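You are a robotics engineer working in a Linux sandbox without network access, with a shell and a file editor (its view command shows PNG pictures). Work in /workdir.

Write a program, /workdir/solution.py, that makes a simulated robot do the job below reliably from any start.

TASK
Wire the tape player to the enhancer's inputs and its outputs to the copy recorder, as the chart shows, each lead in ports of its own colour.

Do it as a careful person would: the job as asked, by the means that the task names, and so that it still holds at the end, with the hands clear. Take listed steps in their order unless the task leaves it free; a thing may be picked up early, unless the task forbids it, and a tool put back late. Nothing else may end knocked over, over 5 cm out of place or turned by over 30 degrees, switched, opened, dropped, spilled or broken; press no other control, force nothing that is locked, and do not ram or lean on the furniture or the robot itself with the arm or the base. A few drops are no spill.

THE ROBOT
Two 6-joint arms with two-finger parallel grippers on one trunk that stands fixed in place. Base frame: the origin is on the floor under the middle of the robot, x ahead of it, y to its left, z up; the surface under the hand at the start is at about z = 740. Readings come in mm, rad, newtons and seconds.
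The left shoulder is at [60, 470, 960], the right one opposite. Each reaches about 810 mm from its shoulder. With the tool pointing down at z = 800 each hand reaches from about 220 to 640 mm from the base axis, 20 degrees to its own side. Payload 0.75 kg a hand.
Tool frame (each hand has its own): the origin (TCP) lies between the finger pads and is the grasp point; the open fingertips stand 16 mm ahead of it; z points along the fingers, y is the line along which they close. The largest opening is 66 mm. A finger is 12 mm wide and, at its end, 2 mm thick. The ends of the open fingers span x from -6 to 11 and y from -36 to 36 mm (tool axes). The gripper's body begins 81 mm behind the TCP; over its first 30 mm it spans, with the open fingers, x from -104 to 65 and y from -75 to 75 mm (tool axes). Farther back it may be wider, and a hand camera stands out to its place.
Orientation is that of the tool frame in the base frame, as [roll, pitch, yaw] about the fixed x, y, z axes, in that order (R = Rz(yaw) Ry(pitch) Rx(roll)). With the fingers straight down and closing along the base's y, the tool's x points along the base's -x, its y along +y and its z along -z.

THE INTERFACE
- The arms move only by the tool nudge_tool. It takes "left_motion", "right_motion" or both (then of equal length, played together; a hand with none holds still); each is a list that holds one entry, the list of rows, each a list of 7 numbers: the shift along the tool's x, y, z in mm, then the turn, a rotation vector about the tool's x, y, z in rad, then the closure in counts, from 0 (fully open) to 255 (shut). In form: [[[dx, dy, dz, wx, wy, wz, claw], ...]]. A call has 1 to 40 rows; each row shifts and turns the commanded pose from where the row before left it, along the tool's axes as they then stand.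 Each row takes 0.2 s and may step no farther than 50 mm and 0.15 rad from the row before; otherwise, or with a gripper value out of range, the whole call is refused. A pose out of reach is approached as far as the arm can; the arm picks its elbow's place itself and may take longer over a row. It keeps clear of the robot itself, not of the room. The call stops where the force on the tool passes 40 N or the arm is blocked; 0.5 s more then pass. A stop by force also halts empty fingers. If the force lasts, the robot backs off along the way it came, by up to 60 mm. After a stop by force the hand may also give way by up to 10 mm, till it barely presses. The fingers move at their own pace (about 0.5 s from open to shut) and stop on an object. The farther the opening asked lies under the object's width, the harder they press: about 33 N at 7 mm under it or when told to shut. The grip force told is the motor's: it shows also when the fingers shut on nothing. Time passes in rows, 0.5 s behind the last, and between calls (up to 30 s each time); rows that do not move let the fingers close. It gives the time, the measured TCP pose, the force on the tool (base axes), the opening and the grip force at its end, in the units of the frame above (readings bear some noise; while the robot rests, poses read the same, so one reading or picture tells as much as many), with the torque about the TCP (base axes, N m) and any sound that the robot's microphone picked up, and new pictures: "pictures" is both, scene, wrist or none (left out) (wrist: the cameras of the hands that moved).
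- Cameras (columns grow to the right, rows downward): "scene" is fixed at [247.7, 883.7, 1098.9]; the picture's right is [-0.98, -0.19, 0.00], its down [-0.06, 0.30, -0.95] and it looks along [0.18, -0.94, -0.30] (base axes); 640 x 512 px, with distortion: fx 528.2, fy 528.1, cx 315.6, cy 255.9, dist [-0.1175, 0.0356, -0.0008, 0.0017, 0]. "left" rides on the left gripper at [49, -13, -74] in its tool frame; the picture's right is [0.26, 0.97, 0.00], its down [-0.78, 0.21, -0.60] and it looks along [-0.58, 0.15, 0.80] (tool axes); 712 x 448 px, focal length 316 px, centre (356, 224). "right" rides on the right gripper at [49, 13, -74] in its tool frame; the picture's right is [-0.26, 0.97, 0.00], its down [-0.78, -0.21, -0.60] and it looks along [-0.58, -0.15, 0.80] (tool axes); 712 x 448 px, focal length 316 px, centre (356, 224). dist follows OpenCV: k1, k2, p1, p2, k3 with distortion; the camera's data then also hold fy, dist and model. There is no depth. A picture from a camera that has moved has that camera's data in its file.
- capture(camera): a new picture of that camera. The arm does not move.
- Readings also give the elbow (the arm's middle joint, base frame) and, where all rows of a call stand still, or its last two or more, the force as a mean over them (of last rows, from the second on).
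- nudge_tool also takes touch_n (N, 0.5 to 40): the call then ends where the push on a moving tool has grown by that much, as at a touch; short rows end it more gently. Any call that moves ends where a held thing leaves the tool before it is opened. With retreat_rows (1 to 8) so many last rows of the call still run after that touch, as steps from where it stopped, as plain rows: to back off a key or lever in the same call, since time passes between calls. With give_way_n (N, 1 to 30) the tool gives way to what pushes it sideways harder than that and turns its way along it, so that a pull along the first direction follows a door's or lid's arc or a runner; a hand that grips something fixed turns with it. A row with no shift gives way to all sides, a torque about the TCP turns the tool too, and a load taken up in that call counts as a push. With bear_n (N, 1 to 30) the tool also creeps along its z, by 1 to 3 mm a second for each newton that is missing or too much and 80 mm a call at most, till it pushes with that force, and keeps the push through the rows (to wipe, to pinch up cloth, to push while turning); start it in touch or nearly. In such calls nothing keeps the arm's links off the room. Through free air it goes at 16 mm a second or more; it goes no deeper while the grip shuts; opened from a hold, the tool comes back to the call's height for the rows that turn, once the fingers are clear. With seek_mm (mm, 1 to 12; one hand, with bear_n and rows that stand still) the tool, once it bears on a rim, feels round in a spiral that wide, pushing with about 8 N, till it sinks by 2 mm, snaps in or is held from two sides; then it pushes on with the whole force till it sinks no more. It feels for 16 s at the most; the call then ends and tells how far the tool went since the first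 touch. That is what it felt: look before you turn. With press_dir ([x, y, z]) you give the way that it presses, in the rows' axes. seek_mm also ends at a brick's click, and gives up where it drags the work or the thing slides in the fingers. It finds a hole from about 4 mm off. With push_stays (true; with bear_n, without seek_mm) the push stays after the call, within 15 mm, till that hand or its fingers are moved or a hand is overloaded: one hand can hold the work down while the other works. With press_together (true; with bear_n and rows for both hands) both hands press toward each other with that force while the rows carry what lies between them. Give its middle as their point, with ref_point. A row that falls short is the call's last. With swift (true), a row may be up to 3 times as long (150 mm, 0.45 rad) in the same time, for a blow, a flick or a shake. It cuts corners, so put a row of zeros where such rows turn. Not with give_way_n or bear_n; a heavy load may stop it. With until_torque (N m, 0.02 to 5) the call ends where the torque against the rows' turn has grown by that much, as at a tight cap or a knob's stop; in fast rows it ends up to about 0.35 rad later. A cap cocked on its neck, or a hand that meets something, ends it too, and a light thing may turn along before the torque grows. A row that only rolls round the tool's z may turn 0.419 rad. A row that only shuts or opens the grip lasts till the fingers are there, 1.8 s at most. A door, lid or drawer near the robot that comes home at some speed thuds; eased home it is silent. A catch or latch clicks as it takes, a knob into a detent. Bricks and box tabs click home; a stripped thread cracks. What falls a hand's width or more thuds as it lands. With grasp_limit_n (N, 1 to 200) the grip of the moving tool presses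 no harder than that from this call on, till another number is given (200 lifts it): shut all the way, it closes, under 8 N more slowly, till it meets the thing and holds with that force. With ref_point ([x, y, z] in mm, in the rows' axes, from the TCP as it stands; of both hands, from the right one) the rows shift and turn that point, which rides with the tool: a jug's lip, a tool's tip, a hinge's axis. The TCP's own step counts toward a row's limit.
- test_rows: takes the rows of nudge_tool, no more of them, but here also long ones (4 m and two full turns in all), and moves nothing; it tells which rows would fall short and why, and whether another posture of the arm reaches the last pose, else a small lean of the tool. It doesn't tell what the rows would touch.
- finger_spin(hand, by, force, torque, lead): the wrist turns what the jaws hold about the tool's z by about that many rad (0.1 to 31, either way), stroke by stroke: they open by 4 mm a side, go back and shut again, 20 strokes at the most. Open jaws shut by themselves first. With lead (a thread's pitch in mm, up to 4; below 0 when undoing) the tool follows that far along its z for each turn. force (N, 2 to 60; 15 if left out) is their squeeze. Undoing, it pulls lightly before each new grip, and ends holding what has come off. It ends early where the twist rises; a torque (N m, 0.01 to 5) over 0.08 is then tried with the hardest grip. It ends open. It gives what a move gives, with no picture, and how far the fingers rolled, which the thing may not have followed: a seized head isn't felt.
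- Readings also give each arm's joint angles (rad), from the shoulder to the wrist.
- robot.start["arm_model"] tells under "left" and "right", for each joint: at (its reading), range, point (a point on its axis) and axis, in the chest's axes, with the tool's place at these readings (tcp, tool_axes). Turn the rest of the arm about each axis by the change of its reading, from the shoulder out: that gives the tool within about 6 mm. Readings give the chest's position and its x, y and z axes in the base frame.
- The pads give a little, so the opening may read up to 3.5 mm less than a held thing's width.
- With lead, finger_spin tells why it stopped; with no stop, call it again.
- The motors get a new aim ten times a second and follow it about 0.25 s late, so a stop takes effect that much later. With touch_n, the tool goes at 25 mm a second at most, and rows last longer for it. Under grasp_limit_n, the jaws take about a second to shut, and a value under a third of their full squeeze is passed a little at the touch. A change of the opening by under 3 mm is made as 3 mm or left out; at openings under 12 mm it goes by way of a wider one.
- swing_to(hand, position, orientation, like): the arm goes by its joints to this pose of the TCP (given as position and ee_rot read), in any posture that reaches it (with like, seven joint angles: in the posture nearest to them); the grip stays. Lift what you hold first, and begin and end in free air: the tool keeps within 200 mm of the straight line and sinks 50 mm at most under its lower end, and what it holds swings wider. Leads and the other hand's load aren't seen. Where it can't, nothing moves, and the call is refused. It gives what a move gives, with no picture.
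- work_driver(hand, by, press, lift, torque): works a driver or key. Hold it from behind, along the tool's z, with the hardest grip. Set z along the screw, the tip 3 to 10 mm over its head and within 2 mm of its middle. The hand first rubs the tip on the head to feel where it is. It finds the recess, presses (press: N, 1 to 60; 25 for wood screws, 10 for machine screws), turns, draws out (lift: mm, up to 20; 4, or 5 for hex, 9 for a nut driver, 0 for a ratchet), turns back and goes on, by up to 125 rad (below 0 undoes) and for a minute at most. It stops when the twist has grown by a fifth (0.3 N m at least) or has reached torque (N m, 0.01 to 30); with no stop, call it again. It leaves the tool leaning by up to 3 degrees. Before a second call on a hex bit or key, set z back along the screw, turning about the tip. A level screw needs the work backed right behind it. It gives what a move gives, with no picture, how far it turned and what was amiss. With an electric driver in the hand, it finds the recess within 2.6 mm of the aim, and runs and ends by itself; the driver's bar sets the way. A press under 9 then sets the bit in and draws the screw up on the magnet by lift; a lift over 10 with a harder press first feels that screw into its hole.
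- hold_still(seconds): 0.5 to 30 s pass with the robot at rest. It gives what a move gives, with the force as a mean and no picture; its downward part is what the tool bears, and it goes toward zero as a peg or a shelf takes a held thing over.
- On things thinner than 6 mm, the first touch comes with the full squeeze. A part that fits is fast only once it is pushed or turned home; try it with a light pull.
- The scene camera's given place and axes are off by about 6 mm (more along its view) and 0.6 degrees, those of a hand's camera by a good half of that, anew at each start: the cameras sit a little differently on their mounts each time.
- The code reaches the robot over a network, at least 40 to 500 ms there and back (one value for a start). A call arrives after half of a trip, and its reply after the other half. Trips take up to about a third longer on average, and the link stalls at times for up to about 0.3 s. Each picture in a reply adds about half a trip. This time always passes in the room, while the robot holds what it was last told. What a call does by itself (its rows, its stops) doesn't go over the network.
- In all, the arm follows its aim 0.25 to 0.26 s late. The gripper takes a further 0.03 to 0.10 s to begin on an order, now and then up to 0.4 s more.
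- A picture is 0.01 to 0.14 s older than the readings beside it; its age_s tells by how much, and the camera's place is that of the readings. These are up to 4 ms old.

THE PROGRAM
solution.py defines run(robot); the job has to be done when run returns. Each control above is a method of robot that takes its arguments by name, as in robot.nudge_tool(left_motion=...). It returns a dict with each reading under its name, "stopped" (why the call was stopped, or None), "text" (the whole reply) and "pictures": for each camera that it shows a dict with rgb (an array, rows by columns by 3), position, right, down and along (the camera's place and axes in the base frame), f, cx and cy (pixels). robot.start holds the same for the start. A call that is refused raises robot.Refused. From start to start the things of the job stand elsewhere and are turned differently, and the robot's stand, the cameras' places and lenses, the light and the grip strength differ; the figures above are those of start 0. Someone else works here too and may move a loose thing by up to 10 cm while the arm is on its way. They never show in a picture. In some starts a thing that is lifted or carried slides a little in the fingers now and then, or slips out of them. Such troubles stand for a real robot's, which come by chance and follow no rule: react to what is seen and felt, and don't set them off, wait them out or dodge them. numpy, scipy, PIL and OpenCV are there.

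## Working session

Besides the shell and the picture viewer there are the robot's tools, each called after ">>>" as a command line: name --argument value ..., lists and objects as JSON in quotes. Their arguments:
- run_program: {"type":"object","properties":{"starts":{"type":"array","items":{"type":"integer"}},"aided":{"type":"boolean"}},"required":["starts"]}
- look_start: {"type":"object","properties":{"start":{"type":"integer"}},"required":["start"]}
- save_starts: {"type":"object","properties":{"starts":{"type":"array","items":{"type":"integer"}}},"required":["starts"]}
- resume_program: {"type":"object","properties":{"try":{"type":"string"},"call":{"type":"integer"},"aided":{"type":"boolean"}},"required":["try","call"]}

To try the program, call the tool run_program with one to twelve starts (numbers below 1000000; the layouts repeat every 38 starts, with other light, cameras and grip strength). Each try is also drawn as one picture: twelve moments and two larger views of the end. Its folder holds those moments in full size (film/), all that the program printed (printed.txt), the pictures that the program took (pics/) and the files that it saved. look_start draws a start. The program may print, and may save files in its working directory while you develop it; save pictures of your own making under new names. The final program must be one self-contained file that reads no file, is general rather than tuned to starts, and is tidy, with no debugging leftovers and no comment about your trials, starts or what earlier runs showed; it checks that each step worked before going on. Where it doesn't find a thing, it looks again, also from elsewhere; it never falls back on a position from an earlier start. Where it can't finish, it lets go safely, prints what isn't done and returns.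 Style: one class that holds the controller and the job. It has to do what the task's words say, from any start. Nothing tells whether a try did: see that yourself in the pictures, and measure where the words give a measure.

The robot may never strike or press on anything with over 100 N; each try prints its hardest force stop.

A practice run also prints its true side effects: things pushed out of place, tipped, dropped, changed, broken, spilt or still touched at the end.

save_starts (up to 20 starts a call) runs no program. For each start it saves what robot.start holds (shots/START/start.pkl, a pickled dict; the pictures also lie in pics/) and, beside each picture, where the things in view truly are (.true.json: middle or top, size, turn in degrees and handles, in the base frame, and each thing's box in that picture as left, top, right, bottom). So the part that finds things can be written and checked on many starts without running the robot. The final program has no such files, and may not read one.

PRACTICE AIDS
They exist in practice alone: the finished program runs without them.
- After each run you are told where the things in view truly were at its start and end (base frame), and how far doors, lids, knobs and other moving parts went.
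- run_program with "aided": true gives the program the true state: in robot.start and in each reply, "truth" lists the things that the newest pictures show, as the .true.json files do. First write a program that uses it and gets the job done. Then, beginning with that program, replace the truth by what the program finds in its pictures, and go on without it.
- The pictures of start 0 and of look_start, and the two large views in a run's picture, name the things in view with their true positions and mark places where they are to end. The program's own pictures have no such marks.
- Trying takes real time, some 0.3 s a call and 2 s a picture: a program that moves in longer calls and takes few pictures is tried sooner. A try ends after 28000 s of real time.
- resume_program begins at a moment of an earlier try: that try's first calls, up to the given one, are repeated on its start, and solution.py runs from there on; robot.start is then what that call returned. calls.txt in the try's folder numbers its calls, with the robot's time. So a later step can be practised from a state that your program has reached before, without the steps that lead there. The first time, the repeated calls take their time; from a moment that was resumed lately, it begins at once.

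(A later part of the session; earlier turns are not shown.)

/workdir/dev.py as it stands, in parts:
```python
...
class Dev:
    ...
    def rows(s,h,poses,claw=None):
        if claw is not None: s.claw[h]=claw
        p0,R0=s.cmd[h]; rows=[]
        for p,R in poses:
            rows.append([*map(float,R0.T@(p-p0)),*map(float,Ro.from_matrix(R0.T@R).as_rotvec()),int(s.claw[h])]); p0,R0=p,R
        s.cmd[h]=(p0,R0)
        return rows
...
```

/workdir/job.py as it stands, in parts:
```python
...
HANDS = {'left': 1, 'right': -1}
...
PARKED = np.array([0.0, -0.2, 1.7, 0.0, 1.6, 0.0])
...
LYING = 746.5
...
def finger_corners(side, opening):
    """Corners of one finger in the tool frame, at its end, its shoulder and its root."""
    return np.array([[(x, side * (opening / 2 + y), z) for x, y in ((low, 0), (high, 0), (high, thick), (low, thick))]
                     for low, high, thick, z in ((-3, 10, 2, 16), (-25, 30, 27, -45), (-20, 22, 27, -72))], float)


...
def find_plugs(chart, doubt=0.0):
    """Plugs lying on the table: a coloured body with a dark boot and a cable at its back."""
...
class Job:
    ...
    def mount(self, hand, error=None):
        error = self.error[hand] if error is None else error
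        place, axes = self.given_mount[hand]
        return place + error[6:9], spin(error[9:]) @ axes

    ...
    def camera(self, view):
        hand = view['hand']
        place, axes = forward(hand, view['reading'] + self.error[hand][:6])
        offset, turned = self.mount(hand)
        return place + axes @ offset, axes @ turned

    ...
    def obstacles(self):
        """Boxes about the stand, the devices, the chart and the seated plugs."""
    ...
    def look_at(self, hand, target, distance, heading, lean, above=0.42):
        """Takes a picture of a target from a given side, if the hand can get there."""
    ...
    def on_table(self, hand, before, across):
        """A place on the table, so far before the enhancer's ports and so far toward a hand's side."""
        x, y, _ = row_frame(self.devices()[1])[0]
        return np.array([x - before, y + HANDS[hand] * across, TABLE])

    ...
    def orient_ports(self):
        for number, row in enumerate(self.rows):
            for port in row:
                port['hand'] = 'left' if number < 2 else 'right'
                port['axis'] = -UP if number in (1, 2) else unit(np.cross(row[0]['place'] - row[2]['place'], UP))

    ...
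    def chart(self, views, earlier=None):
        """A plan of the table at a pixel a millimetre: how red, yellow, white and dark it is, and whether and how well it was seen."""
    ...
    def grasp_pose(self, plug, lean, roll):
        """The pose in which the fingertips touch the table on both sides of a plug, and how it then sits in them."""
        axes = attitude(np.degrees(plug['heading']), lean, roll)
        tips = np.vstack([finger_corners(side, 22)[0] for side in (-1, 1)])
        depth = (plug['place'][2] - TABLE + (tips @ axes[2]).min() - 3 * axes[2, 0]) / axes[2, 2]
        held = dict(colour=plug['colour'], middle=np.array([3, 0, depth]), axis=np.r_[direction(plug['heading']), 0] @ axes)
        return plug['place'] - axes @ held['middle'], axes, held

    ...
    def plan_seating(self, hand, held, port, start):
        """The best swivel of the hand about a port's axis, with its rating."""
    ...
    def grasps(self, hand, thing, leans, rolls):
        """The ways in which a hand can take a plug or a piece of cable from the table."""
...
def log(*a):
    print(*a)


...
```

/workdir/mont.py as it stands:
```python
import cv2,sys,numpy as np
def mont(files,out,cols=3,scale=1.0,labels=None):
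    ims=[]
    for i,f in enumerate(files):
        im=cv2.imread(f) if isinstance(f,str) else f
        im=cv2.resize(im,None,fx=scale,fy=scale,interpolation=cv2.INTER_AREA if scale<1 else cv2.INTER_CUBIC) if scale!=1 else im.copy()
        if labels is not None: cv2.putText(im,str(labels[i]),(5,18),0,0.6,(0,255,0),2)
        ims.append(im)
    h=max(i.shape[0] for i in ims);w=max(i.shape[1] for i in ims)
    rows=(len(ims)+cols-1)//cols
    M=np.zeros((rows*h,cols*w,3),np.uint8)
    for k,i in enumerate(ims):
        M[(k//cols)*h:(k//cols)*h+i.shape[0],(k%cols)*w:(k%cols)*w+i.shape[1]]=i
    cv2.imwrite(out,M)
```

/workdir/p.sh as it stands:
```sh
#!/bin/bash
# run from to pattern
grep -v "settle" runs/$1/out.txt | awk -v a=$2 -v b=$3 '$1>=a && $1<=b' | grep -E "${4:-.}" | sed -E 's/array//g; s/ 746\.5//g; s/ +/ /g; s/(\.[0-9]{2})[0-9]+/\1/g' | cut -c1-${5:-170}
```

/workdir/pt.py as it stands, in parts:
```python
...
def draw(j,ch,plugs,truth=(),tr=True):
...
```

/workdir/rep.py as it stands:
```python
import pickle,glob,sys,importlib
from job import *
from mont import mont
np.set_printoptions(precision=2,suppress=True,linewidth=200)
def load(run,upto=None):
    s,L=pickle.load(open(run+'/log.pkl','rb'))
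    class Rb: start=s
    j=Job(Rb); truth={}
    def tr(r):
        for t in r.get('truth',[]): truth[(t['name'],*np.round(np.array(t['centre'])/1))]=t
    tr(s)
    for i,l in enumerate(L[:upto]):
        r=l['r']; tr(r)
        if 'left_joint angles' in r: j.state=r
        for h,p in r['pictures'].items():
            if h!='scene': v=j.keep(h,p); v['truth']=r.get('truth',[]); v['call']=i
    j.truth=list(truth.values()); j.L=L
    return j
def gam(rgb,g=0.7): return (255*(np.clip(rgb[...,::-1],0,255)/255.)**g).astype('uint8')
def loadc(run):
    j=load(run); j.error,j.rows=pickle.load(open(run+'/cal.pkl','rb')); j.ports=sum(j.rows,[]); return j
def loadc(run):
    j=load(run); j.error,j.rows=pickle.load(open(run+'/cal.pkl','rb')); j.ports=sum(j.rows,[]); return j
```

```bash
cd /workdir && cat > vw.py <<'EOF'
import sys,glob,cv2,numpy as np
from mont import mont
run=sys.argv[1]; F=sorted(glob.glob(f'runs/{run}/pics/*.png'),key=lambda f:int(f.split('/')[-1].split('_')[0]))
import pickle
s,L=pickle.load(open(f'runs/{run}/log.pkl','rb'))
V=[s['pictures'][h]['rgb'] for h in ('left','right')]+[p['rgb'] for l in L for h,p in l['r']['pictures'].items() if h!='scene']
ids=[int(a) for a in sys.argv[2].split(',')]
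mont([(255*(V[i-1][...,::-1]/255.)**.7).astype('uint8') for i in ids],'v/a.png',int(sys.argv[3]) if len(sys.argv)>3 else 3,float(sys.argv[4]) if len(sys.argv)>4 else 0.85,ids)
EOF
./p.sh 026_start58 640 700 "plugs|check" 200 | head -8; ./p.sh 026_start60 255 316 "plugs|check|push|seating" 200
```

```text
641 plugs 202 w(375,-132,98;74,225;0.00) y(422,-130,102;79,211;0.00)
643 plugs 203 w(375,-132,98;74,225;0.00) y(422,-130,102;79,211;0.00) y(496,254,307;21,-458;0.01) y(478,288,106;9,-226;0.00)
645 plugs 204 w(375,-132,98;76,225;0.00) y(422,-130,102;74,211;0.00) y(496,254,307;21,-458;0.01) y(478,288,106;9,-226;0.00)
647 plugs 205 w(375,-132,98;76,225;0.00) y(422,-130,102;74,211;0.00) y(496,254,307;21,-458;0.01) y(478,288,106;9,-226;0.00) r(529,101,104;6,-41;0.16)
673 check 209 1 [(1, 0), (0, 1), (0, 1)]
679 plugs 212 y(421,-130,102;78,208;0.00)
681 plugs 213 y(421,-130,102;78,208;0.00) y(496,250,307;20,-461;0.00) y(478,285,107;9,-225;0.00)
683 plugs 214 y(421,-130,102;74,208;0.00) y(496,250,307;20,-461;0.00) y(478,285,107;9,-225;0.00) y(485,-326,47;16,384;0.06)
257 push [([-0.4, -0.7, 1.4]), 2.7, 4.5, 7.7, 9.0, 10.8, 15.0] [-1.6 -0.3 15. ] 16 [-0.6, 1.9, 16.5] ['heard: snap']
262 check 82 1 [(1, 0), (0, 1), (0, 1)]
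268 plugs 85 w(346,-85,89;80,-164;0.00) r(364,71,287;77,279;0.05) r(425,-78,92;81,-155;0.00) w(336,-436,268;81,-183;0.00) r(422,-428,272;81,-178;0.00) y(298,-24,250;80,222;0.00) y(524,-132,88;42,-206;
280 seating (7.47, 10)
291 push [([-0.2, -0.6, 2.7]), 4.9, 5.8, 9.5, 11.5, 15.3] [-0.6 -0.9 15.3] 13 [-4.3, 5.7, 15.2] ['heard: snap']
296 check 89 1 [(1, 0), (1, 0), (0, 1)]
302 plugs 92 w(346,-84,89;80,-164;0.00) r(424,-78,92;81,-154;0.00) w(335,-436,269;81,-185;0.00) r(421,-428,272;81,-178;0.00) y(523,-132,88;42,-205;0.00) y(493,-480,267;32,-253;0.00)
304 plugs 93 w(346,-84,89;80,-164;0.00) r(424,-78,92;81,-154;0.00) w(335,-436,269;81,-185;0.00) r(421,-428,272;81,-178;0.00) y(523,-132,88;42,-205;0.00) y(493,-480,267;32,-253;0.00)
306 plugs 94 r(424,-77,92;81,-153;0.00) w(346,-84,90;80,-166;0.00) y(525,-132,85;42,-206;0.00) r(421,-429,274;81,-181;0.00) w(335,-438,270;81,-188;0.00) y(494,-481,269;33,-255;0.00)
307 plugs 95 r(424,-77,91;81,-154;0.00) w(346,-84,90;80,-165;0.00) w(335,-437,270;81,-185;0.00) y(525,-132,86;42,-206;0.00) r(421,-428,273;81,-180;0.00) y(494,-481,269;33,-255;0.00)
309 plugs 96 r(424,-77,91;81,-154;0.00) w(346,-84,90;80,-165;0.00) w(335,-437,270;81,-185;0.00) y(525,-132,86;42,-206;0.00) r(421,-428,273;81,-180;0.00) y(494,-481,269;33,-255;0.00)
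311 plugs 97 w(346,-84,89;80,-164;0.00) r(424,-78,90;81,-155;0.00) w(335,-437,270;81,-185;0.00) y(525,-132,86;43,-206;0.00) r(421,-428,273;81,-180;0.00) y(494,-481,269;33,-254;0.00)
313 plugs 98 w(346,-84,89;80,-164;0.00) r(424,-78,90;81,-155;0.00) w(335,-437,270;81,-185;0.00) y(525,-132,86;43,-206;0.00) r(421,-428,273;81,-180;0.00) y(494,-481,269;33,-254;0.00)
315 plugs 99 w(346,-84,89;80,-164;0.00) r(424,-78,90;81,-155;0.00) w(335,-437,270;81,-185;0.00) y(525,-132,86;43,-206;0.00) r(421,-428,273;81,-180;0.00) y(494,-481,269;33,-254;0.00) r(546,11,317;75,15
```

```bash
cd /workdir && python3 vw.py 026_start60 83,84,90,91,99,100 && cp v/a.png v/b.png && python3 vw.py 026_start58 199,200,210,211,220,221
```

```text
(no output)
```

View /workdir/v/b.png

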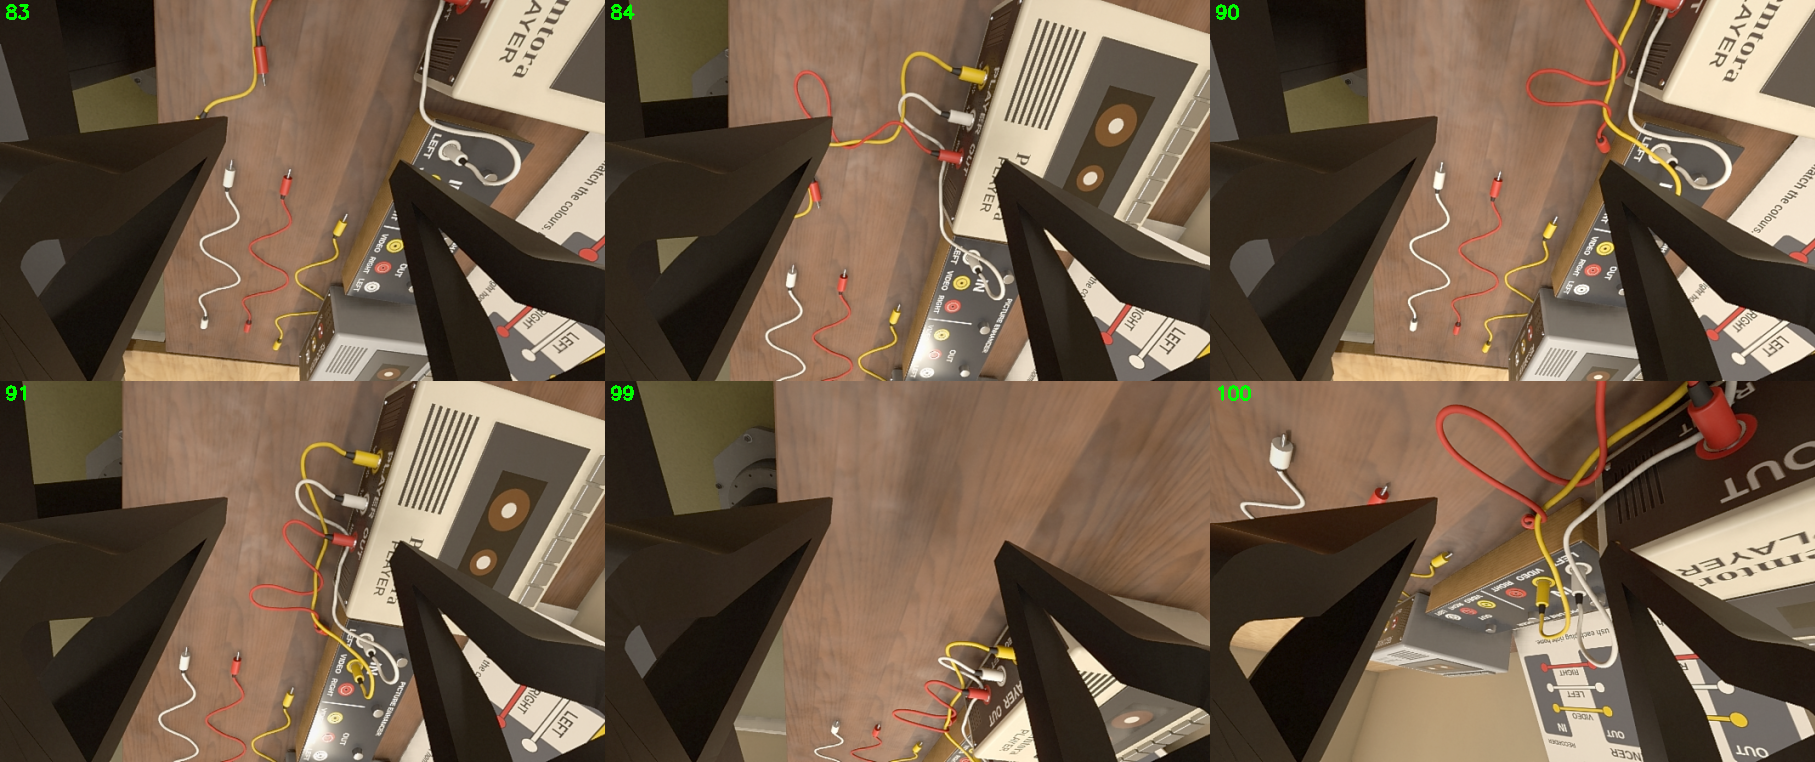

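View /workdir/v/a.png

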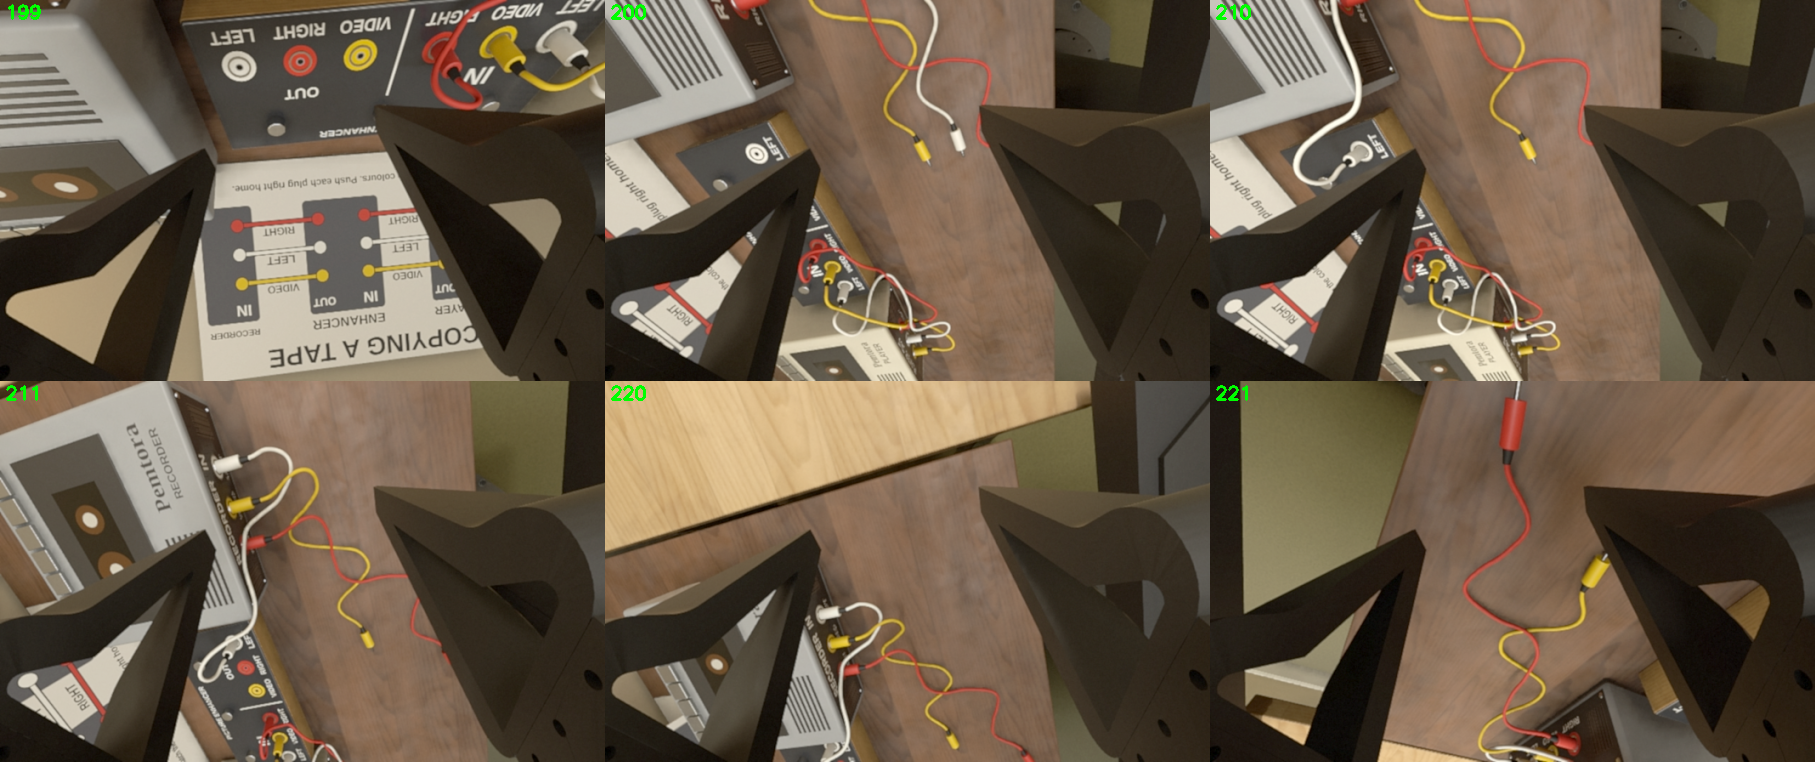

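```bash
cd /workdir && cat > t.py <<'EOF'
from rep import *
from pt import draw
j=loadc('runs/026_start58'); j.orient_ports()
for i,p in enumerate(j.ports): p['filled']=i not in (6,7); p['tries']=0
ch=j.chart(j.views[216:220]); ims=[];lab=[]
ch=j.chart(j.views[221:224])
for n in range(225,229):
    ch=j.chart([j.views[n-1]],ch); pl=find_plugs(ch,0.05)
    ims.append(draw(j,ch,pl,tr=False)[130:530,500:1212]); lab.append(n)
ims+= [gam(j.views[n-1]['rgb']) for n in range(225,229)]; lab+=lab
mont(ims,'v/a.png',4,0.65,lab)
EOF
python3 t.py; ./p.sh 026_start58 695 713 "plugs|near" 200
```

```text
695 plugs 220 y(421,-131,102;79,208;0.00) r(321,-102,315;4,-89;0.00) w(484,289,178;51,-193;0.01)
697 near 221 []
705 plugs 225 y(422,-130,102;78,209;0.00)
707 plugs 226 y(422,-130,102;78,209;0.00) r(322,-101,315;4,-89;0.00) y(496,250,306;20,-458;0.00) y(478,285,106;9,-223;0.00)
709 plugs 227 y(422,-130,102;73,209;0.00) r(322,-101,315;4,-89;0.00) y(496,250,306;20,-458;0.00) y(485,-326,48;16,385;0.02) y(478,285,106;9,-223;0.00)
711 plugs 228 y(422,-130,102;73,209;0.00) r(322,-101,315;4,-89;0.00) y(496,250,306;20,-458;0.00) y(485,-326,48;16,385;0.02) r(527,99,105;7,-39;0.16) y(478,285,106;9,-223;0.00)
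713 near 229 []
```

View /workdir/v/a.png

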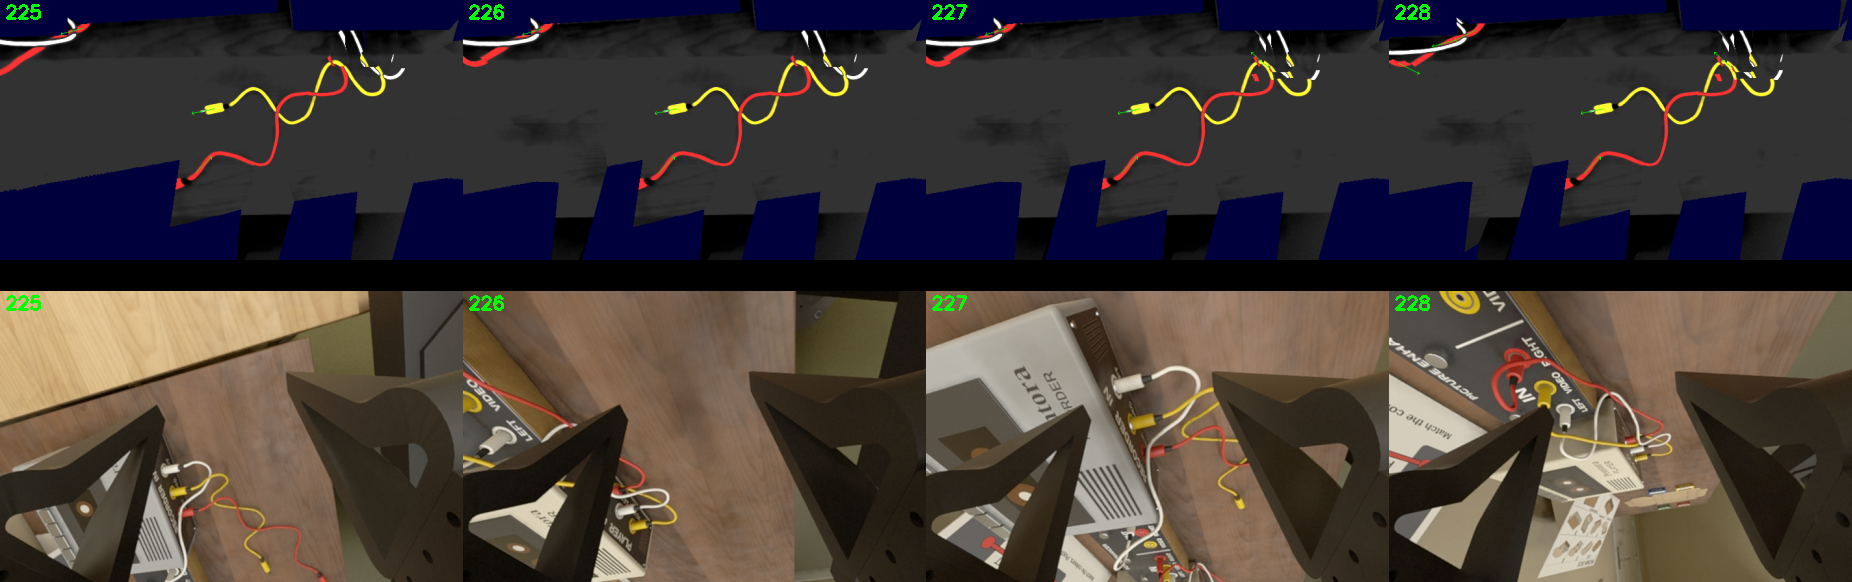

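```bash
cd /workdir && ./p.sh 026_start88 274 310 "inspect|hole|push|seat"; ./p.sh 026_start78 560 850 "plan|inspect|hole|push|reloc|!|spot" 210 | head -60
```

```text
277 inspect 73 [ 2.6 0.5 16.3] [-0.1 42. ] 0.77 11.7
277 seating (6.88, 20)
279 inspect 74 [ 2.6 0.7 16.3] [ 1.1 41.1] 0.96 11.7
279 hole [0.7 1.4 0. ]
291 push [([-0.2, 1.6, 2.2]), 3.3, 3.6, 7.7, 8.4, 10.6, 11.1, 11.8, 11.7, 14.6] [ 1.7 -0.9 14.6] 25 [8.3, -8.8, 22.5] []
293 seating (7.28, 20)
295 inspect 75 [ 7.2 0.7 15.1] [ 0.8 45.4] 1.02 11.7
295 hole None
305 push [([-1. , -0.4, 1.2]), 1.9, 1.8, 2.4] [-2.3 -0.2 2.4] 7 [2.9, -2.6, 12.4] []
307 seating (6.60, 20)
309 inspect 76 [ 7.3 0.7 14.8] [ 0.9 43.4] 1.04 11.7
309 hole None
568 inspect 149 [ 2. -0.6 14.1] [-1.4 38.4] 0.84 11.4
570 inspect 150 [ 3.2 -0.3 12.2] [-1.4 39.2] 0.69 11.4
570 hole [-0.4 0.5 0. ]
579 push [([ 1.1, -1. , 4.4]), 6.5, 6.9, 10.7, 12.2, 15.8] [ 1.2 -0.2 15.8] 13 [-13.3, 0.4, -1.0] ['heard: snap']
598 plan right white enh [294.4 8.3] behind 148 0 0 shift
609 spot 16.84 [255. -28. ] 120 9
623 plan right white enh [294.8 -11.6] behind 138 0 0 shift
634 spot 16.93 [315. 2. ] 120 8
646 plan right white enh [294.7 -3.3] behind 0 10 0 shift
654 ! ['stopped in row 1 (right hand): the force on the tool passed its limit at 40 N (the readings are from after the stop); the commanded pose is now the measured one']
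660 relocate [[-2.8 3.1 0.1]
670 plan left white enh [460.7 442. ] behind 0 30 -14 shift
702 plan right white enh [291.8 -9.2] behind 0 37 0 direct
715 inspect 196 [ 1.8 0.8 10.4] [-0.1 46.9] 0.98 13.8
717 inspect 197 [2.4 1.1 9.4] [ 0.2 46.7] 0.95 13.8
717 hole None
731 push [([-0.5, 0.1, 2.8]), 3.0, 3.2, 3.8, 5.0, 6.2, 9.9, 13.0, 14.9, 16.0] [-0.8 -1.4 16. ] 25 [1.2, 0.4, 24.0] []
735 inspect 198 [ 6.6 -0.9 -0.4] [-6.5 58.9] 1.11 11.7
735 hole None
742 push [([-1.4, -0.8, 2.1]), 1.9, 1.7, 2.0] [-2.1 -0.4 2. ] 7 [-1.7, -0.5, 11.9] []
744 spot 16.89 [270. -28. ] 120 3
756 plan right white enh [297.2 -57.3] behind 0 32 0 direct
767 inspect 204 [ 5.2 -0.1 10.1] [-0.3 48.9] 0.83 11.7
769 inspect 205 [ 5.1 -0.3 10.3] [-1.1 49.5] 0.98 11.7
769 hole None
777 push [([-0.1, 0.1, 2.2]), 1.8, 2.0, 2.5] [-0.2 0.4 2.5] 7 [-1.1, -0.2, 12.0] []
781 inspect 206 [ 5.2 -0.5 10.5] [-2.2 49.2] 0.96 11.7
781 hole None
788 push [([-0.2, 1.1, 2.3]), 2.0, 2.0, 2.2] [-0.7 0.6 2.2] 7 [-1.7, -2.4, 11.0] []
792 inspect 207 [ 5.6 -0.4 9.7] [-2.3 49.1] 0.98 11.7
792 hole None
798 push [([-0.5, 0.2, 1. ]), 0.6, 1.2, 1.8] [-0.8 -0. 1.8] 7 [0.1, 1.1, 12.0] []
802 inspect 208 [ 5.6 -0.2 9.7] [-1.4 49.4] 1.0 11.7
802 hole None
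809 push [([-0.4, -1.4, 2.5]), 2.0, 2.2, 2.4] [-0.5 -0.7 2.4] 7 [-2.1, 0.1, 12.6] []
813 inspect 209 [ 5.6 -0.2 9.7] [-1.4 49.4] 0.99 11.7
813 hole None
821 push [([-0. , -0.3, 2.5]), 2.0, 1.9, 2.1] [-0.5 0.1 2.1] 7 [0.8, 1.2, 12.4] []
825 inspect 210 [ 5.2 -0.2 10.2] [-1.4 49.2] 0.98 11.7
825 hole None
832 push [([-0.6, -0.7, 2. ]), 2.2, 1.9, 2.0] [-0.6 -0.5 2. ] 7 [-1.5, 0.4, 11.2] []
834 spot 16.89 [285. -43. ] 120 2
842 relocate [[-4.4 -2.1 0.1]
848 plan right white enh [315. -48.3] behind 0 32 0 direct
```

```bash
cd /workdir && ./p.sh 026_start78 585 660 "plugs|near|down|shut" 200 | cut -c1-180; python3 vw.py 026_start88 74,75,76 && cp v/a.png v/b.png && python3 vw.py 026_start78 152,155,171,196,197,205 && python3 -c "
import cv2,numpy as np
cv2.imwrite('v/a.png',np.vstack([cv2.imread('v/b.png'),cv2.imread('v/a.png')]))"
```

```text
590 plugs 154 y(342,50,97;78,175;0.00) w(294,8,103;73,222;0.17)
592 plugs 155 y(342,50,97;78,175;0.00) w(294,8,103;69,222;0.17)
594 plugs 156 y(342,50,97;78,175;0.00) w(294,8,103;69,222;0.17) w(464,453,48;11,-246;0.00)
596 plugs 157 y(342,50,97;78,175;0.00) w(294,8,103;69,222;0.17) r(475,329,-1;21,-389;0.02) r(456,348,158;4,-199;0.00) w(464,453,48;11,-246;0.00)
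598 plugs 158 y(342,50,97;78,175;0.00) w(294,8,103;69,223;0.17) r(471,378,37;13,-183;0.08) r(475,329,-1;44,-277;0.02) r(456,348,158;4,-199;0.00) w(464,453,48;11,-246;0.00)
600 near cable 159 -2 0.86
602 near cable 160 1 0.93
607 down [0.4 0. 2.2] [-3.0, -3.1, 15.4] [ 0.3 -0.1 2.2] [-3.2, -1.7, 10.4]
608 shut [ 0.2 -0.8 0.9] [0.6, 0.8, 1.5] width 2.1
621 plugs 164 y(343,50,97;79,177;0.00) w(294,-11,95;73,242;0.17)
623 plugs 165 y(343,50,97;79,177;0.00) w(294,-11,95;68,242;0.17) r(262,59,110;72,191;0.00)
625 near cable 166 -1 0.89
627 near cable 167 1 0.96
632 down [ 0.1 -1.2 0.4] [-1.6, -0.9, 11.2] [ 0.1 -1.2 0.4] [-0.6, -0.4, 8.0]
633 shut [-0.3 -1.4 0.4] [-1.1, 1.0, 2.9] width 1.8
646 plugs 171 w(294,-3,131;71,232;0.04) y(343,50,97;78,179;0.00) r(262,60,139;71,181;0.00)
648 near 172 [(([ 0.8, -6. , 0. ]), 0, 1.3, 0.11)]
653 down [-1.6 -1.2 0.4] [-0.9, -3.8, 8.2] [-1.6 -1.2 0.4] [-2.2, -3.2, 6.6]
654 shut [ 0.8 0.4 -0.2] [1.1, 1.6, -0.6] width 14.4
```

View /workdir/v/a.png

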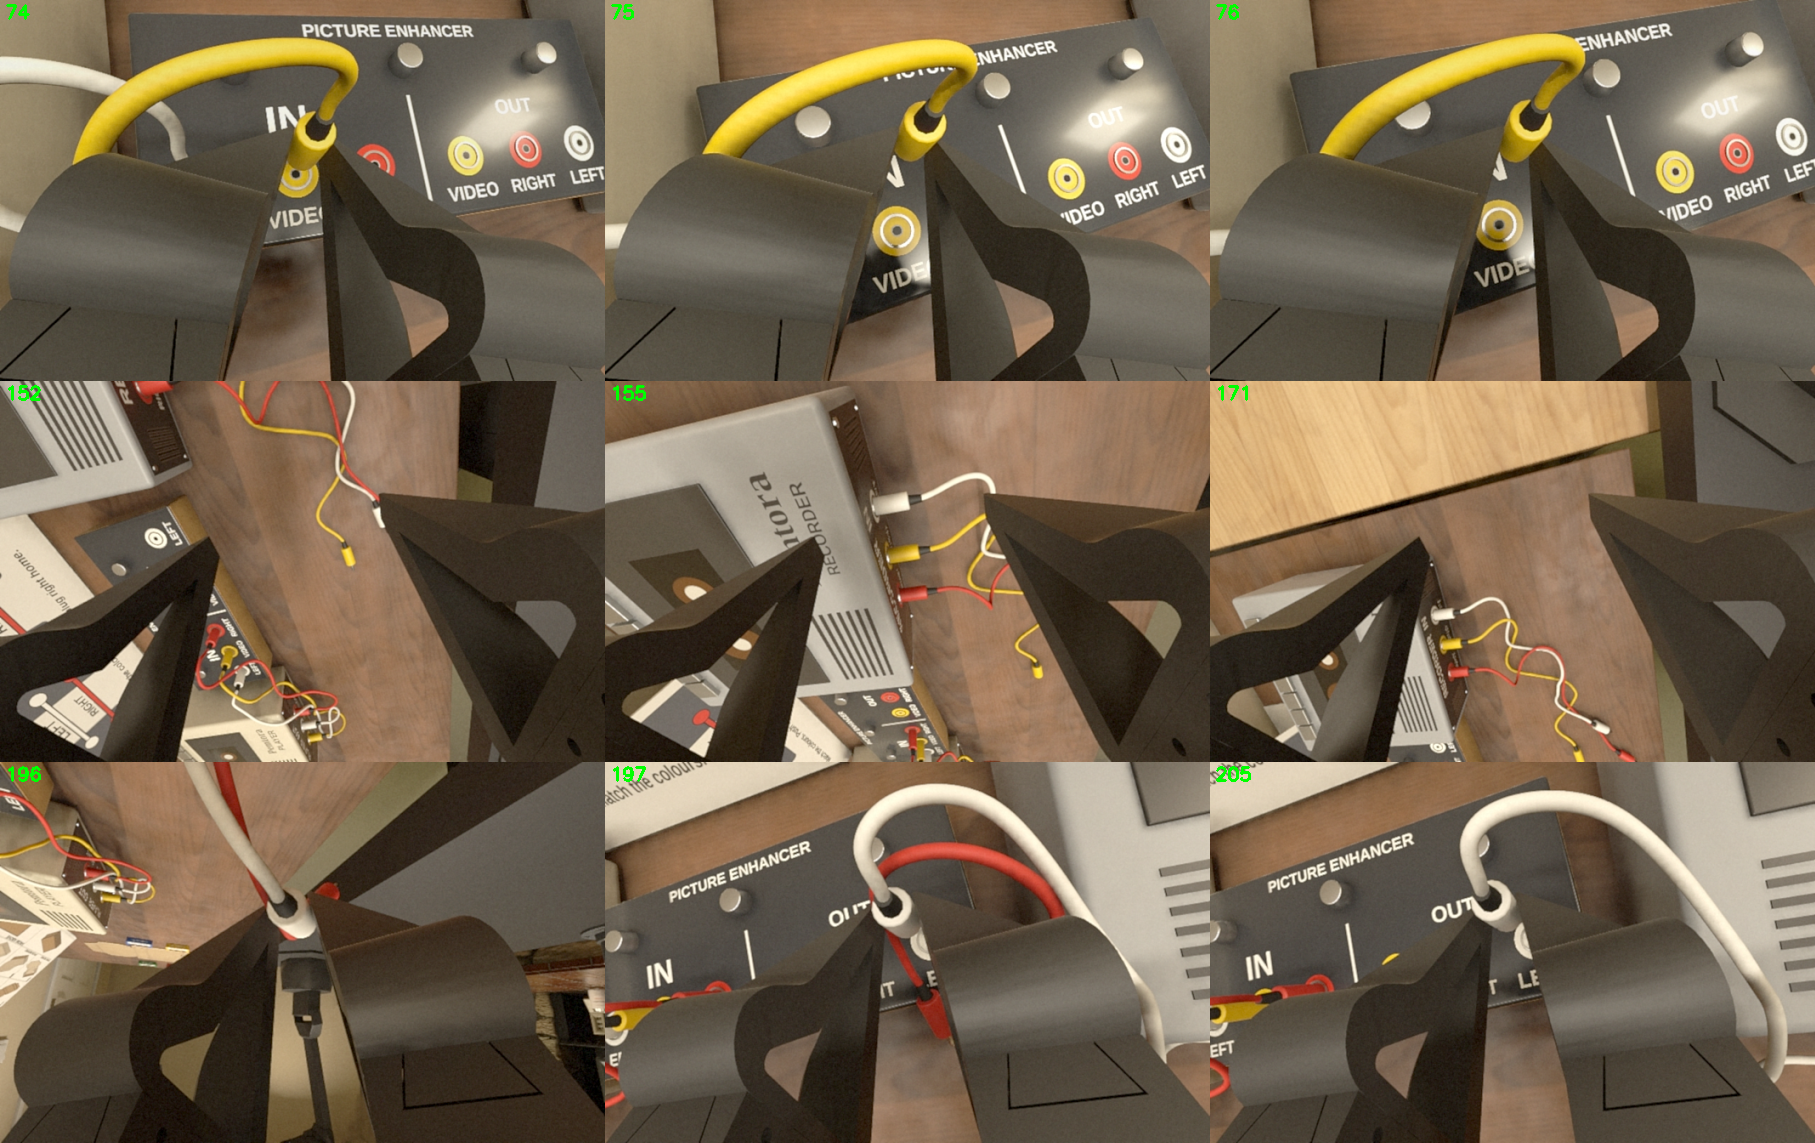

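```bash
cd /workdir && cat > t.py <<'EOF'
from rep import *
import sys
j=loadc('runs/026_start88')
for i in range(286,297):
    l=j.L[i]; r=l['r']
    if 'left_position' in r: print(i+1,l['name'],r['t'],r['left_position'],r['left_contact_force'],r.get('heard'))
EOF
python3 t.py; grep -h " push " runs/02[46]*/out.txt | grep -v snap | sed -E 's/array//g; s/ +/ /g' | awk '{ if ($0 !~ /\] 7 \[/) print }' | cut -c1-170
```

```text
287 nudge_tool 496.0 [598.3, 9.7, 810.0] [0.8, 0.5, 15.8] None
288 nudge_tool 497.4 [598.4, 9.9, 809.6] [0.7, -1.6, 18.0] None
289 nudge_tool 498.6 [598.4, 9.7, 809.6] [7.1, -6.8, 20.7] None
290 nudge_tool 499.9 [598.2, 9.7, 809.5] [-1.0, 2.7, 23.4] None
291 nudge_tool 501.2 [597.3, 10.5, 806.2] [8.3, -8.8, 22.5] None
292 nudge_tool 502.5 [597.3, 10.6, 805.8] [2.3, -3.3, 4.6] None
293 nudge_tool 504.0 [590.3, 12.7, 807.8] [10.6, -12.8, -11.1] None
294 nudge_tool 506.0 [598.4, 12.8, 836.8] [-6.7, 7.2, 0.8] None
296 nudge_tool 508.5 [596.2, 11.7, 824.2] [-2.6, 1.9, 2.6] None
297 nudge_tool 510.1 [597.1, 7.6, 820.8] [-2.6, 3.4, 2.5] None
851 push [([-1. , -0.1, 2.7]), 3.9, 5.0, 8.0, 8.1, 8.2, 8.9, 9.3, 10.0, 10.4] [-3.6 -0.7 10.4] 25 [-6.3, -4.2, 28.9] []
348 push [([-0.1, 0.7, 3.8]), 3.1, 4.0, 3.6, 3.2] [-1.4 -0.2 3.2] 10 [-2.2, 2.1, 16.0] []
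364 push [([-1.1, 2.6, 2.9]), 3.6, 4.4, 7.4, 10.4, 10.0, 11.1, 11.4, 12.7, 12.7] [-0.1 0.6 12.7] 25 [1.8, -2.7, 25.0] []
508 push [([ 0.4, -0.1, 4. ]), 5.6, 7.0, 8.2, 10.5, 11.2, 11.5, 11.7, 12.5, 13.3] [ 1. -1.2 13.3] 25 [-23.1, -1.1, -3.9] []
524 push [([0.5, 0.7, 3.6]), 5.9, 7.6, 9.8, 11.7, 12.7, 13.3, 13.3, 13.3, 14.0] [ 1.7 -1.4 14. ] 25 [-25.9, -0.8, -2.2] []
538 push [([-0.2, 1.1, 2.8]), 3.2, 3.0, 3.7, 3.5] [1.9 1.2 3.5] 10 [-15.7, 0.3, 0.2] []
554 push [([-0.1, -0.5, 3.7]), 5.4, 6.6, 8.9, 10.6, 11.6, 12.5, 12.6, 13.1, 14.1] [ 0.5 0.4 14.1] 25 [-22.7, 0.0, -5.4] []
572 push [([ 0.6, -0.5, 3.2]), 4.9, 5.3, 7.7, 10.9, 12.5, 13.6, 13.1, 13.9, 15.9] [-1.2 -0.6 15.9] 25 [-20.4, -1.9, -3.2] []
584 push [([0.5, 1.6, 3.2]), 3.8, 3.8, 3.9, 4.3, 4.3] [2.8 2.2 4.3] 13 [-19.6, 1.7, 5.3] []
685 push [([ 0.1, -2. , 3. ]), 3.1, 3.1, 3.3, 2.9] [-0.8 -2.4 2.9] 10 [-0.9, -0.9, 15.5] []
700 push [([-1. , -1.6, 3. ]), 3.7, 3.6, 3.2, 3.4] [-1.3 -2. 3.4] 10 [-4.8, -1.6, 18.5] []
728 push [([ 0.8, -1.2, 3.7]), 4.3, 4.1, 3.7, 3.7] [ 0.3 -0.4 3.7] 10 [-1.5, -0.3, 15.3] []
932 push [([-0.6, -0.3, 1.7]), 2.9, 6.1, 8.9, 9.7, 9.5, 10.5, 10.6, 10.6, 11.8] [-0.3 0.7 11.8] 25 [3.0, 1.2, 26.7] []
987 push [([-0.8, 0. , 1.4]), 1.9, 2.4, 4.7, 8.5, 10.8, 10.1, 11.2, 11.4, 11.4] [-1.2 1.4 11.4] 25 [0.9, 0.8, 26.8] []
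487 push [([-1.4, -0.1, 1.8]), 2.5, 4.0, 4.9, 6.5, 7.1, 6.9, 7.1, 8.4, 8.1] [-0.6 0.9 8.1] 25 [-3.2, -2.3, 29.1] []
427 push [([0.2, 0.9, 3.3]), 3.4, 3.7, 3.7, 3.4] [0.6 0.6 3.4] 10 [-20.7, -0.5, 7.7] []
788 push [([-1.9, 0.1, 0.4]), 1.1, 1.7, 4.3, 5.5, 5.8, 5.7] [-4. -0.6 5.7] 16 [-4.3, -2.5, 20.8] []
254 push [([-1. , -1.2, 3.4]), 3.7, 4.1, 3.7, 3.7] [-1.7 -2.1 3.7] 10 [-9.3, 4.4, 16.5] []
282 push [([-0.5, 0.6, 2.9]), 5.1, 6.0, 9.7, 10.1, 10.9, 11.7, 12.0, 12.0, 12.4] [-1.6 -0.2 12.4] 25 [-1.3, 0.9, 27.1] []
366 push [([-0.6, 0.6, 2.1]), 2.9, 3.4, 6.7, 9.3, 10.3, 10.2, 10.0, 10.2, 10.2] [ 0.7 -1.7 10.2] 25 [-1.3, -0.3, 27.4] []
731 push [([-0.5, 0.1, 2.8]), 3.0, 3.2, 3.8, 5.0, 6.2, 9.9, 13.0, 14.9, 16.0] [-0.8 -1.4 16. ] 25 [1.2, 0.4, 24.0] []
291 push [([-0.2, 1.6, 2.2]), 3.3, 3.6, 7.7, 8.4, 10.6, 11.1, 11.8, 11.7, 14.6] [ 1.7 -0.9 14.6] 25 [8.3, -8.8, 22.5] []
```

```bash
cd /workdir && for s in 77 88 57 55; do echo $s; ./p.sh 026_start$s 0 2000 "plan.*red enh|spot|plugs" 400 | awk '/plugs/{match($0,/r\([0-9]+,-?[0-9]+,[0-9]+;[0-9]+,[0-9]+/); r=substr($0,RSTART,RLENGTH)} /plan/{print r, $0; f=1} /spot/{if(f) print; f=0}' | cut -c1-110; done
cat > t.py <<'EOF'
from rep import *
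j=loadc('runs/026_start52'); j.orient_ports(); print(j.limits['right'].T)
for i,p in enumerate(j.ports): p['filled']=i<5; p['tries']=0
for hd in (-130,-110,-90,-70,-50):
    print('heading',hd,' y=',list(range(40,-201,-40)))
    for x in range(480,259,-40):
        row=[]
        for y in range(40,-201,-40):
            g=[g['lean'] for g in j.grasps('right',dict(colour='red',place=np.array([x,y,LYING]),heading=np.radians(hd),behind=0),(10,15,20,25,28,32,37,42),(0,-7,7,-14,14))]
            row.append(max(g,default=0))
        print('  ',x,row)
for lean in (20,24,28,32):
    print(lean,j.plan_seating('right',j.grasp_pose(dict(colour='red',place=np.array([0,0,LYING]),heading=0),lean,0)[2],j.ports[5],PARKED),
      j.plan_seating('left',j.grasp_pose(dict(colour='red',place=np.array([0,0,LYING]),heading=0),lean,0)[2],j.ports[5],PARKED))
EOF
python3 t.py
```

```text
77
r(378,-34,224;68,199 389 plan right red enh [378.3 -34.8] behind 0 10 0 shift
403 spot 16.36 [388.4 -71.3] -60 82
r(410,-58,31;73,122 416 plan right red enh [410.7 -58.7] behind 0 10 0 shift
r(377,-41,56;69,128 436 plan left red enh [377.3 -41.1] behind 0 -20 0 shift
447 spot 16.48 [328.4 3.7] 0 1
r(338,6,24;74,144 459 plan right red enh [338.1 6.3] behind 0 32 0 direct
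523 spot 16.31 [ 452. -166.6 ] 90 1
r(372,-136,81;74,179 728 plan right red enh [ 372.6 -136.3 ] behind 0 42 0 direct
88
r(298,-13,258;73,207 407 plan left red enh [298. -14. ] behind 0 10 0 shift
417 spot 16.39 [314.3 -26.9] -30 46
r(315,-29,275;74,197 429 plan left red enh [315.2 -29.9] behind 0 10 0 shift
438 spot 16.42 [344.3 -11.9] -30 44
r(344,-16,295;73,206 450 plan left red enh [344.9 -16.3] behind 0 10 0 shift
459 spot 16.39 [314.3 -26.9] -30 30
r(315,-30,274;73,197 471 plan left red enh [315.9 -30.2] behind 0 10 0 shift
480 spot 16.32 [344.3 -71.9] -60 39
r(346,-71,276;72,161 492 plan right red enh [346. -71.9] behind 0 32 0 direct
550 spot 16.50 [ 465.3 -138.8 ] 90 1
r(425,-123,86;78,202 722 plan right red enh [ 425. -123.9 ] behind 0 42 0 direct
57
r(282,-35,228;72,186 337 plan left red enh [282. -35.5] behind 0 10 0 shift
346 spot 16.21 [293.2 -82.2] -90 7
r(285,-78,253;73,174 358 plan right red enh [285.4 -78.4] behind 0 37 0 direct
r(372,-129,104;78,185 551 plan right red enh [ 372. -129.7 ] behind 0 37 0 direct
55
r(220,-62,255;73,181 420 plan left red enh [220.3 -62.2] behind 0 10 -14 shift
429 spot 15.70 [270. -49.7] -120 6
r(264,-60,259;79,180 441 plan left red enh [264. -60.8] behind 0 42 0 direct
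r(350,-89,97;76,159 628 plan right red enh [350.7 -89.4] behind 0 42 0 direct
[[-3.05 -1.82  0.03 -3.05 -1.83 -3.05]
 [ 3.05  1.22  3.11  3.05  2.2   3.05]]
heading -130  y= [40, 0, -40, -80, -120, -160, -200]
   480 [0, 0, 0, 0, 0, 0, 0]
   440 [0, 0, 0, 0, 15, 25, 28]
   400 [0, 0, 0, 10, 20, 28, 37]
   360 [0, 0, 15, 20, 32, 37, 42]
   320 [0, 10, 20, 28, 37, 42, 42]
   280 [10, 20, 28, 37, 42, 42, 42]
heading -110  y= [40, 0, -40, -80, -120, -160, -200]
   480 [0, 0, 0, 10, 15, 25, 32]
   440 [0, 0, 0, 15, 25, 32, 37]
   400 [0, 0, 10, 20, 28, 37, 42]
   360 [0, 0, 15, 25, 32, 42, 42]
   320 [0, 10, 20, 28, 37, 42, 42]
   280 [0, 15, 25, 32, 42, 42, 42]
heading -90  y= [40, 0, -40, -80, -120, -160, -200]
   480 [0, 0, 0, 15, 25, 32, 42]
   440 [0, 0, 15, 20, 32, 42, 42]
   400 [0, 10, 20, 28, 37, 42, 42]
   360 [0, 15, 25, 32, 42, 42, 42]
   320 [10, 20, 28, 37, 42, 42, 42]
   280 [10, 20, 32, 42, 42, 42, 42]
heading -70  y= [40, 0, -40, -80, -120, -160, -200]
   480 [0, 0, 15, 28, 37, 42, 42]
   440 [0, 10, 20, 32, 42, 42, 42]
   400 [0, 15, 28, 37, 42, 42, 42]
   360 [10, 20, 32, 42, 42, 42, 42]
   320 [15, 28, 37, 42, 42, 42, 42]
   280 [15, 20, 32, 42, 42, 42, 42]
heading -50  y= [40, 0, -40, -80, -120, -160, -200]
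   480 [0, 0, 28, 42, 42, 42, 42]
   440 [0, 20, 37, 42, 42, 42, 42]
   400 [15, 32, 42, 42, 42, 42, 42]
   360 [20, 37, 42, 42, 42, 42, 42]
   320 [28, 37, 42, 42, 42, 42, 42]
   280 [15, 25, 32, 37, 37, 37, 37]
20 None None
24 None None
28 (np.float64(7.784908582596387), 0) (np.float64(4.451683905194045), 30)
32 (np.float64(7.867650652896682), 0) (np.float64(4.526872241209303), 30)
```

```bash
cd /workdir && cat > cov2.py <<'EOF'
from rep import *
import itertools,time
class Lite(Job):
    def __init__(s,run):
        st,L=pickle.load(open(run+'/log.pkl','rb')); del L
        class Rb: start=st
        Job.__init__(s,Rb); s.error,s.rows=pickle.load(open(run+'/cal.pkl','rb')); s.ports=sum(s.rows,[]); s.views=[]
        for i,p in enumerate(s.ports): p['filled']=True
    def travel(s,hand,q): s.q=q
    def look(s,hand): return dict(hand=hand,reading=s.q-s.error[hand][:6],opening=66,focal=316,centre=np.array([356,224]))
    def sharp(s,view,P):
        origin,axes=s.camera(view); offset,turned=s.mount(view['hand'])
        free=np.ones((112,178),np.uint8); free[:2]=free[-2:]=0; free[:,:2]=free[:,-2:]=0
        for side in (-1,1):
            local=(finger_corners(side,66).reshape(-1,3)-offset)@turned
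            cv2.fillConvexPoly(free,cv2.convexHull(np.int32((local[:,:2]/np.maximum(local[:,2:],5)*316+[356,224])/4)),0)
        free=cv2.erode(free,np.ones((7,7),np.uint8))
        local=(P-origin)@axes; px=np.int32((local[:,:2]/np.maximum(local[:,2:],1)*316+[356,224])/4)
        seen=free[np.clip(px[:,1],0,111),np.clip(px[:,0],0,177)]>0
        for k in np.linspace(0.02,0.5,14):
            Q=P+k*(origin-P)
            for m,ax,h in s.obstacles()[:8]: seen&=~np.all(np.abs((Q-m)@ax)<h,1)
        return seen*(origin[2]-LYING)/np.linalg.norm(local,axis=1)**2
    def region(s,hand):
        side=HANDS[hand]; deck=s.rows[0 if side>0 else 3][1]['place']; y0=s.on_table(hand,0,0)[1]
        P=np.array([(x,y0+side*a,LYING) for x in np.arange(deck[0]-275,deck[0]+60,15) for a in range(-110,541,15)])
        ok=np.ones(len(P),bool)
        for m,ax,h in s.obstacles()[:8]: ok&=~np.all(np.abs((P-m)@ax)[:,:2]<h[:2]+10,1)
        return P[ok&((P[:,0]<deck[0]+10)|(np.abs(P[:,1]-y0)<150))]
if __name__=='__main__':
    J=[Lite('runs/'+r) for r in ('024_start40','024_start43','024_start48','024_start50','026_start58','026_start59','026_start55','026_start49')]
    C=list(itertools.product((110,160,210),(-30,40,110,220,330,400),(15,0,-20,-45,-90),(-20,-10,0,10),(330,),(0.1,0.36)))
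    S=[];t=time.time()
    R={(k,h):j.region(h) for k,j in enumerate(J) for h in HANDS}
    for j in J:
        ob=j.obstacles(); j.obstacles=lambda ob=ob:ob
    for before,across,heading,lean,dist,above in C:
        row=[]
        for k,j in enumerate(J):
            for h,side in HANDS.items():
                v=j.look_at(h,j.on_table(h,before,side*0+across),dist,side*heading,lean,above)
                row.append(j.sharp(v,R[k,h]) if v else np.zeros(len(R[k,h])))
        S.append(np.concatenate(row).astype(np.float16))
    pickle.dump((C,np.array(S)),open('v/cov.pkl','wb')); print(time.time()-t)
EOF
timeout 560 python3 cov2.py; cat > t.py <<'EOF'
import pickle,numpy as np
C,S=pickle.load(open('v/cov.pkl','rb')); S=S.astype(np.float32); Q=np.clip((S-0.0010)/0.0012,0,1)**0.7
for n in (2,3,4):
    best=None
    for seed in range(6):
        rng=np.random.default_rng(seed); ch=list(rng.integers(len(C),size=n))
        for it in range(4*n):
            k=it%n; rest=Q[[c for i,c in enumerate(ch) if i!=k]].max(0); sc=np.maximum(Q,rest).mean(1); ch[k]=sc.argmax()
        if best is None or sc.max()>best[0]: best=sc.max(),list(ch)
    print(n,best[0],(S[best[1]].max(0)>0).mean(),[C[c] for c in best[1]])
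EOF
python3 t.py
```

```text
63.78621029853821
2 0.8257957 0.8949187151496113 [(210, 220, -90, -20, 330, 0.36), (210, 400, -90, -20, 330, 0.1)]
3 0.9142941 0.9716484724731014 [(210, 220, -20, -20, 330, 0.1), (110, 400, -90, -20, 330, 0.1), (210, 220, -90, -20, 330, 0.36)]
4 0.9602869 0.9882195869001806 [(110, 40, -45, 0, 330, 0.1), (210, 400, -90, -20, 330, 0.1), (210, -30, -90, 0, 330, 0.1), (210, 330, 0, -20, 330, 0.1)]
```

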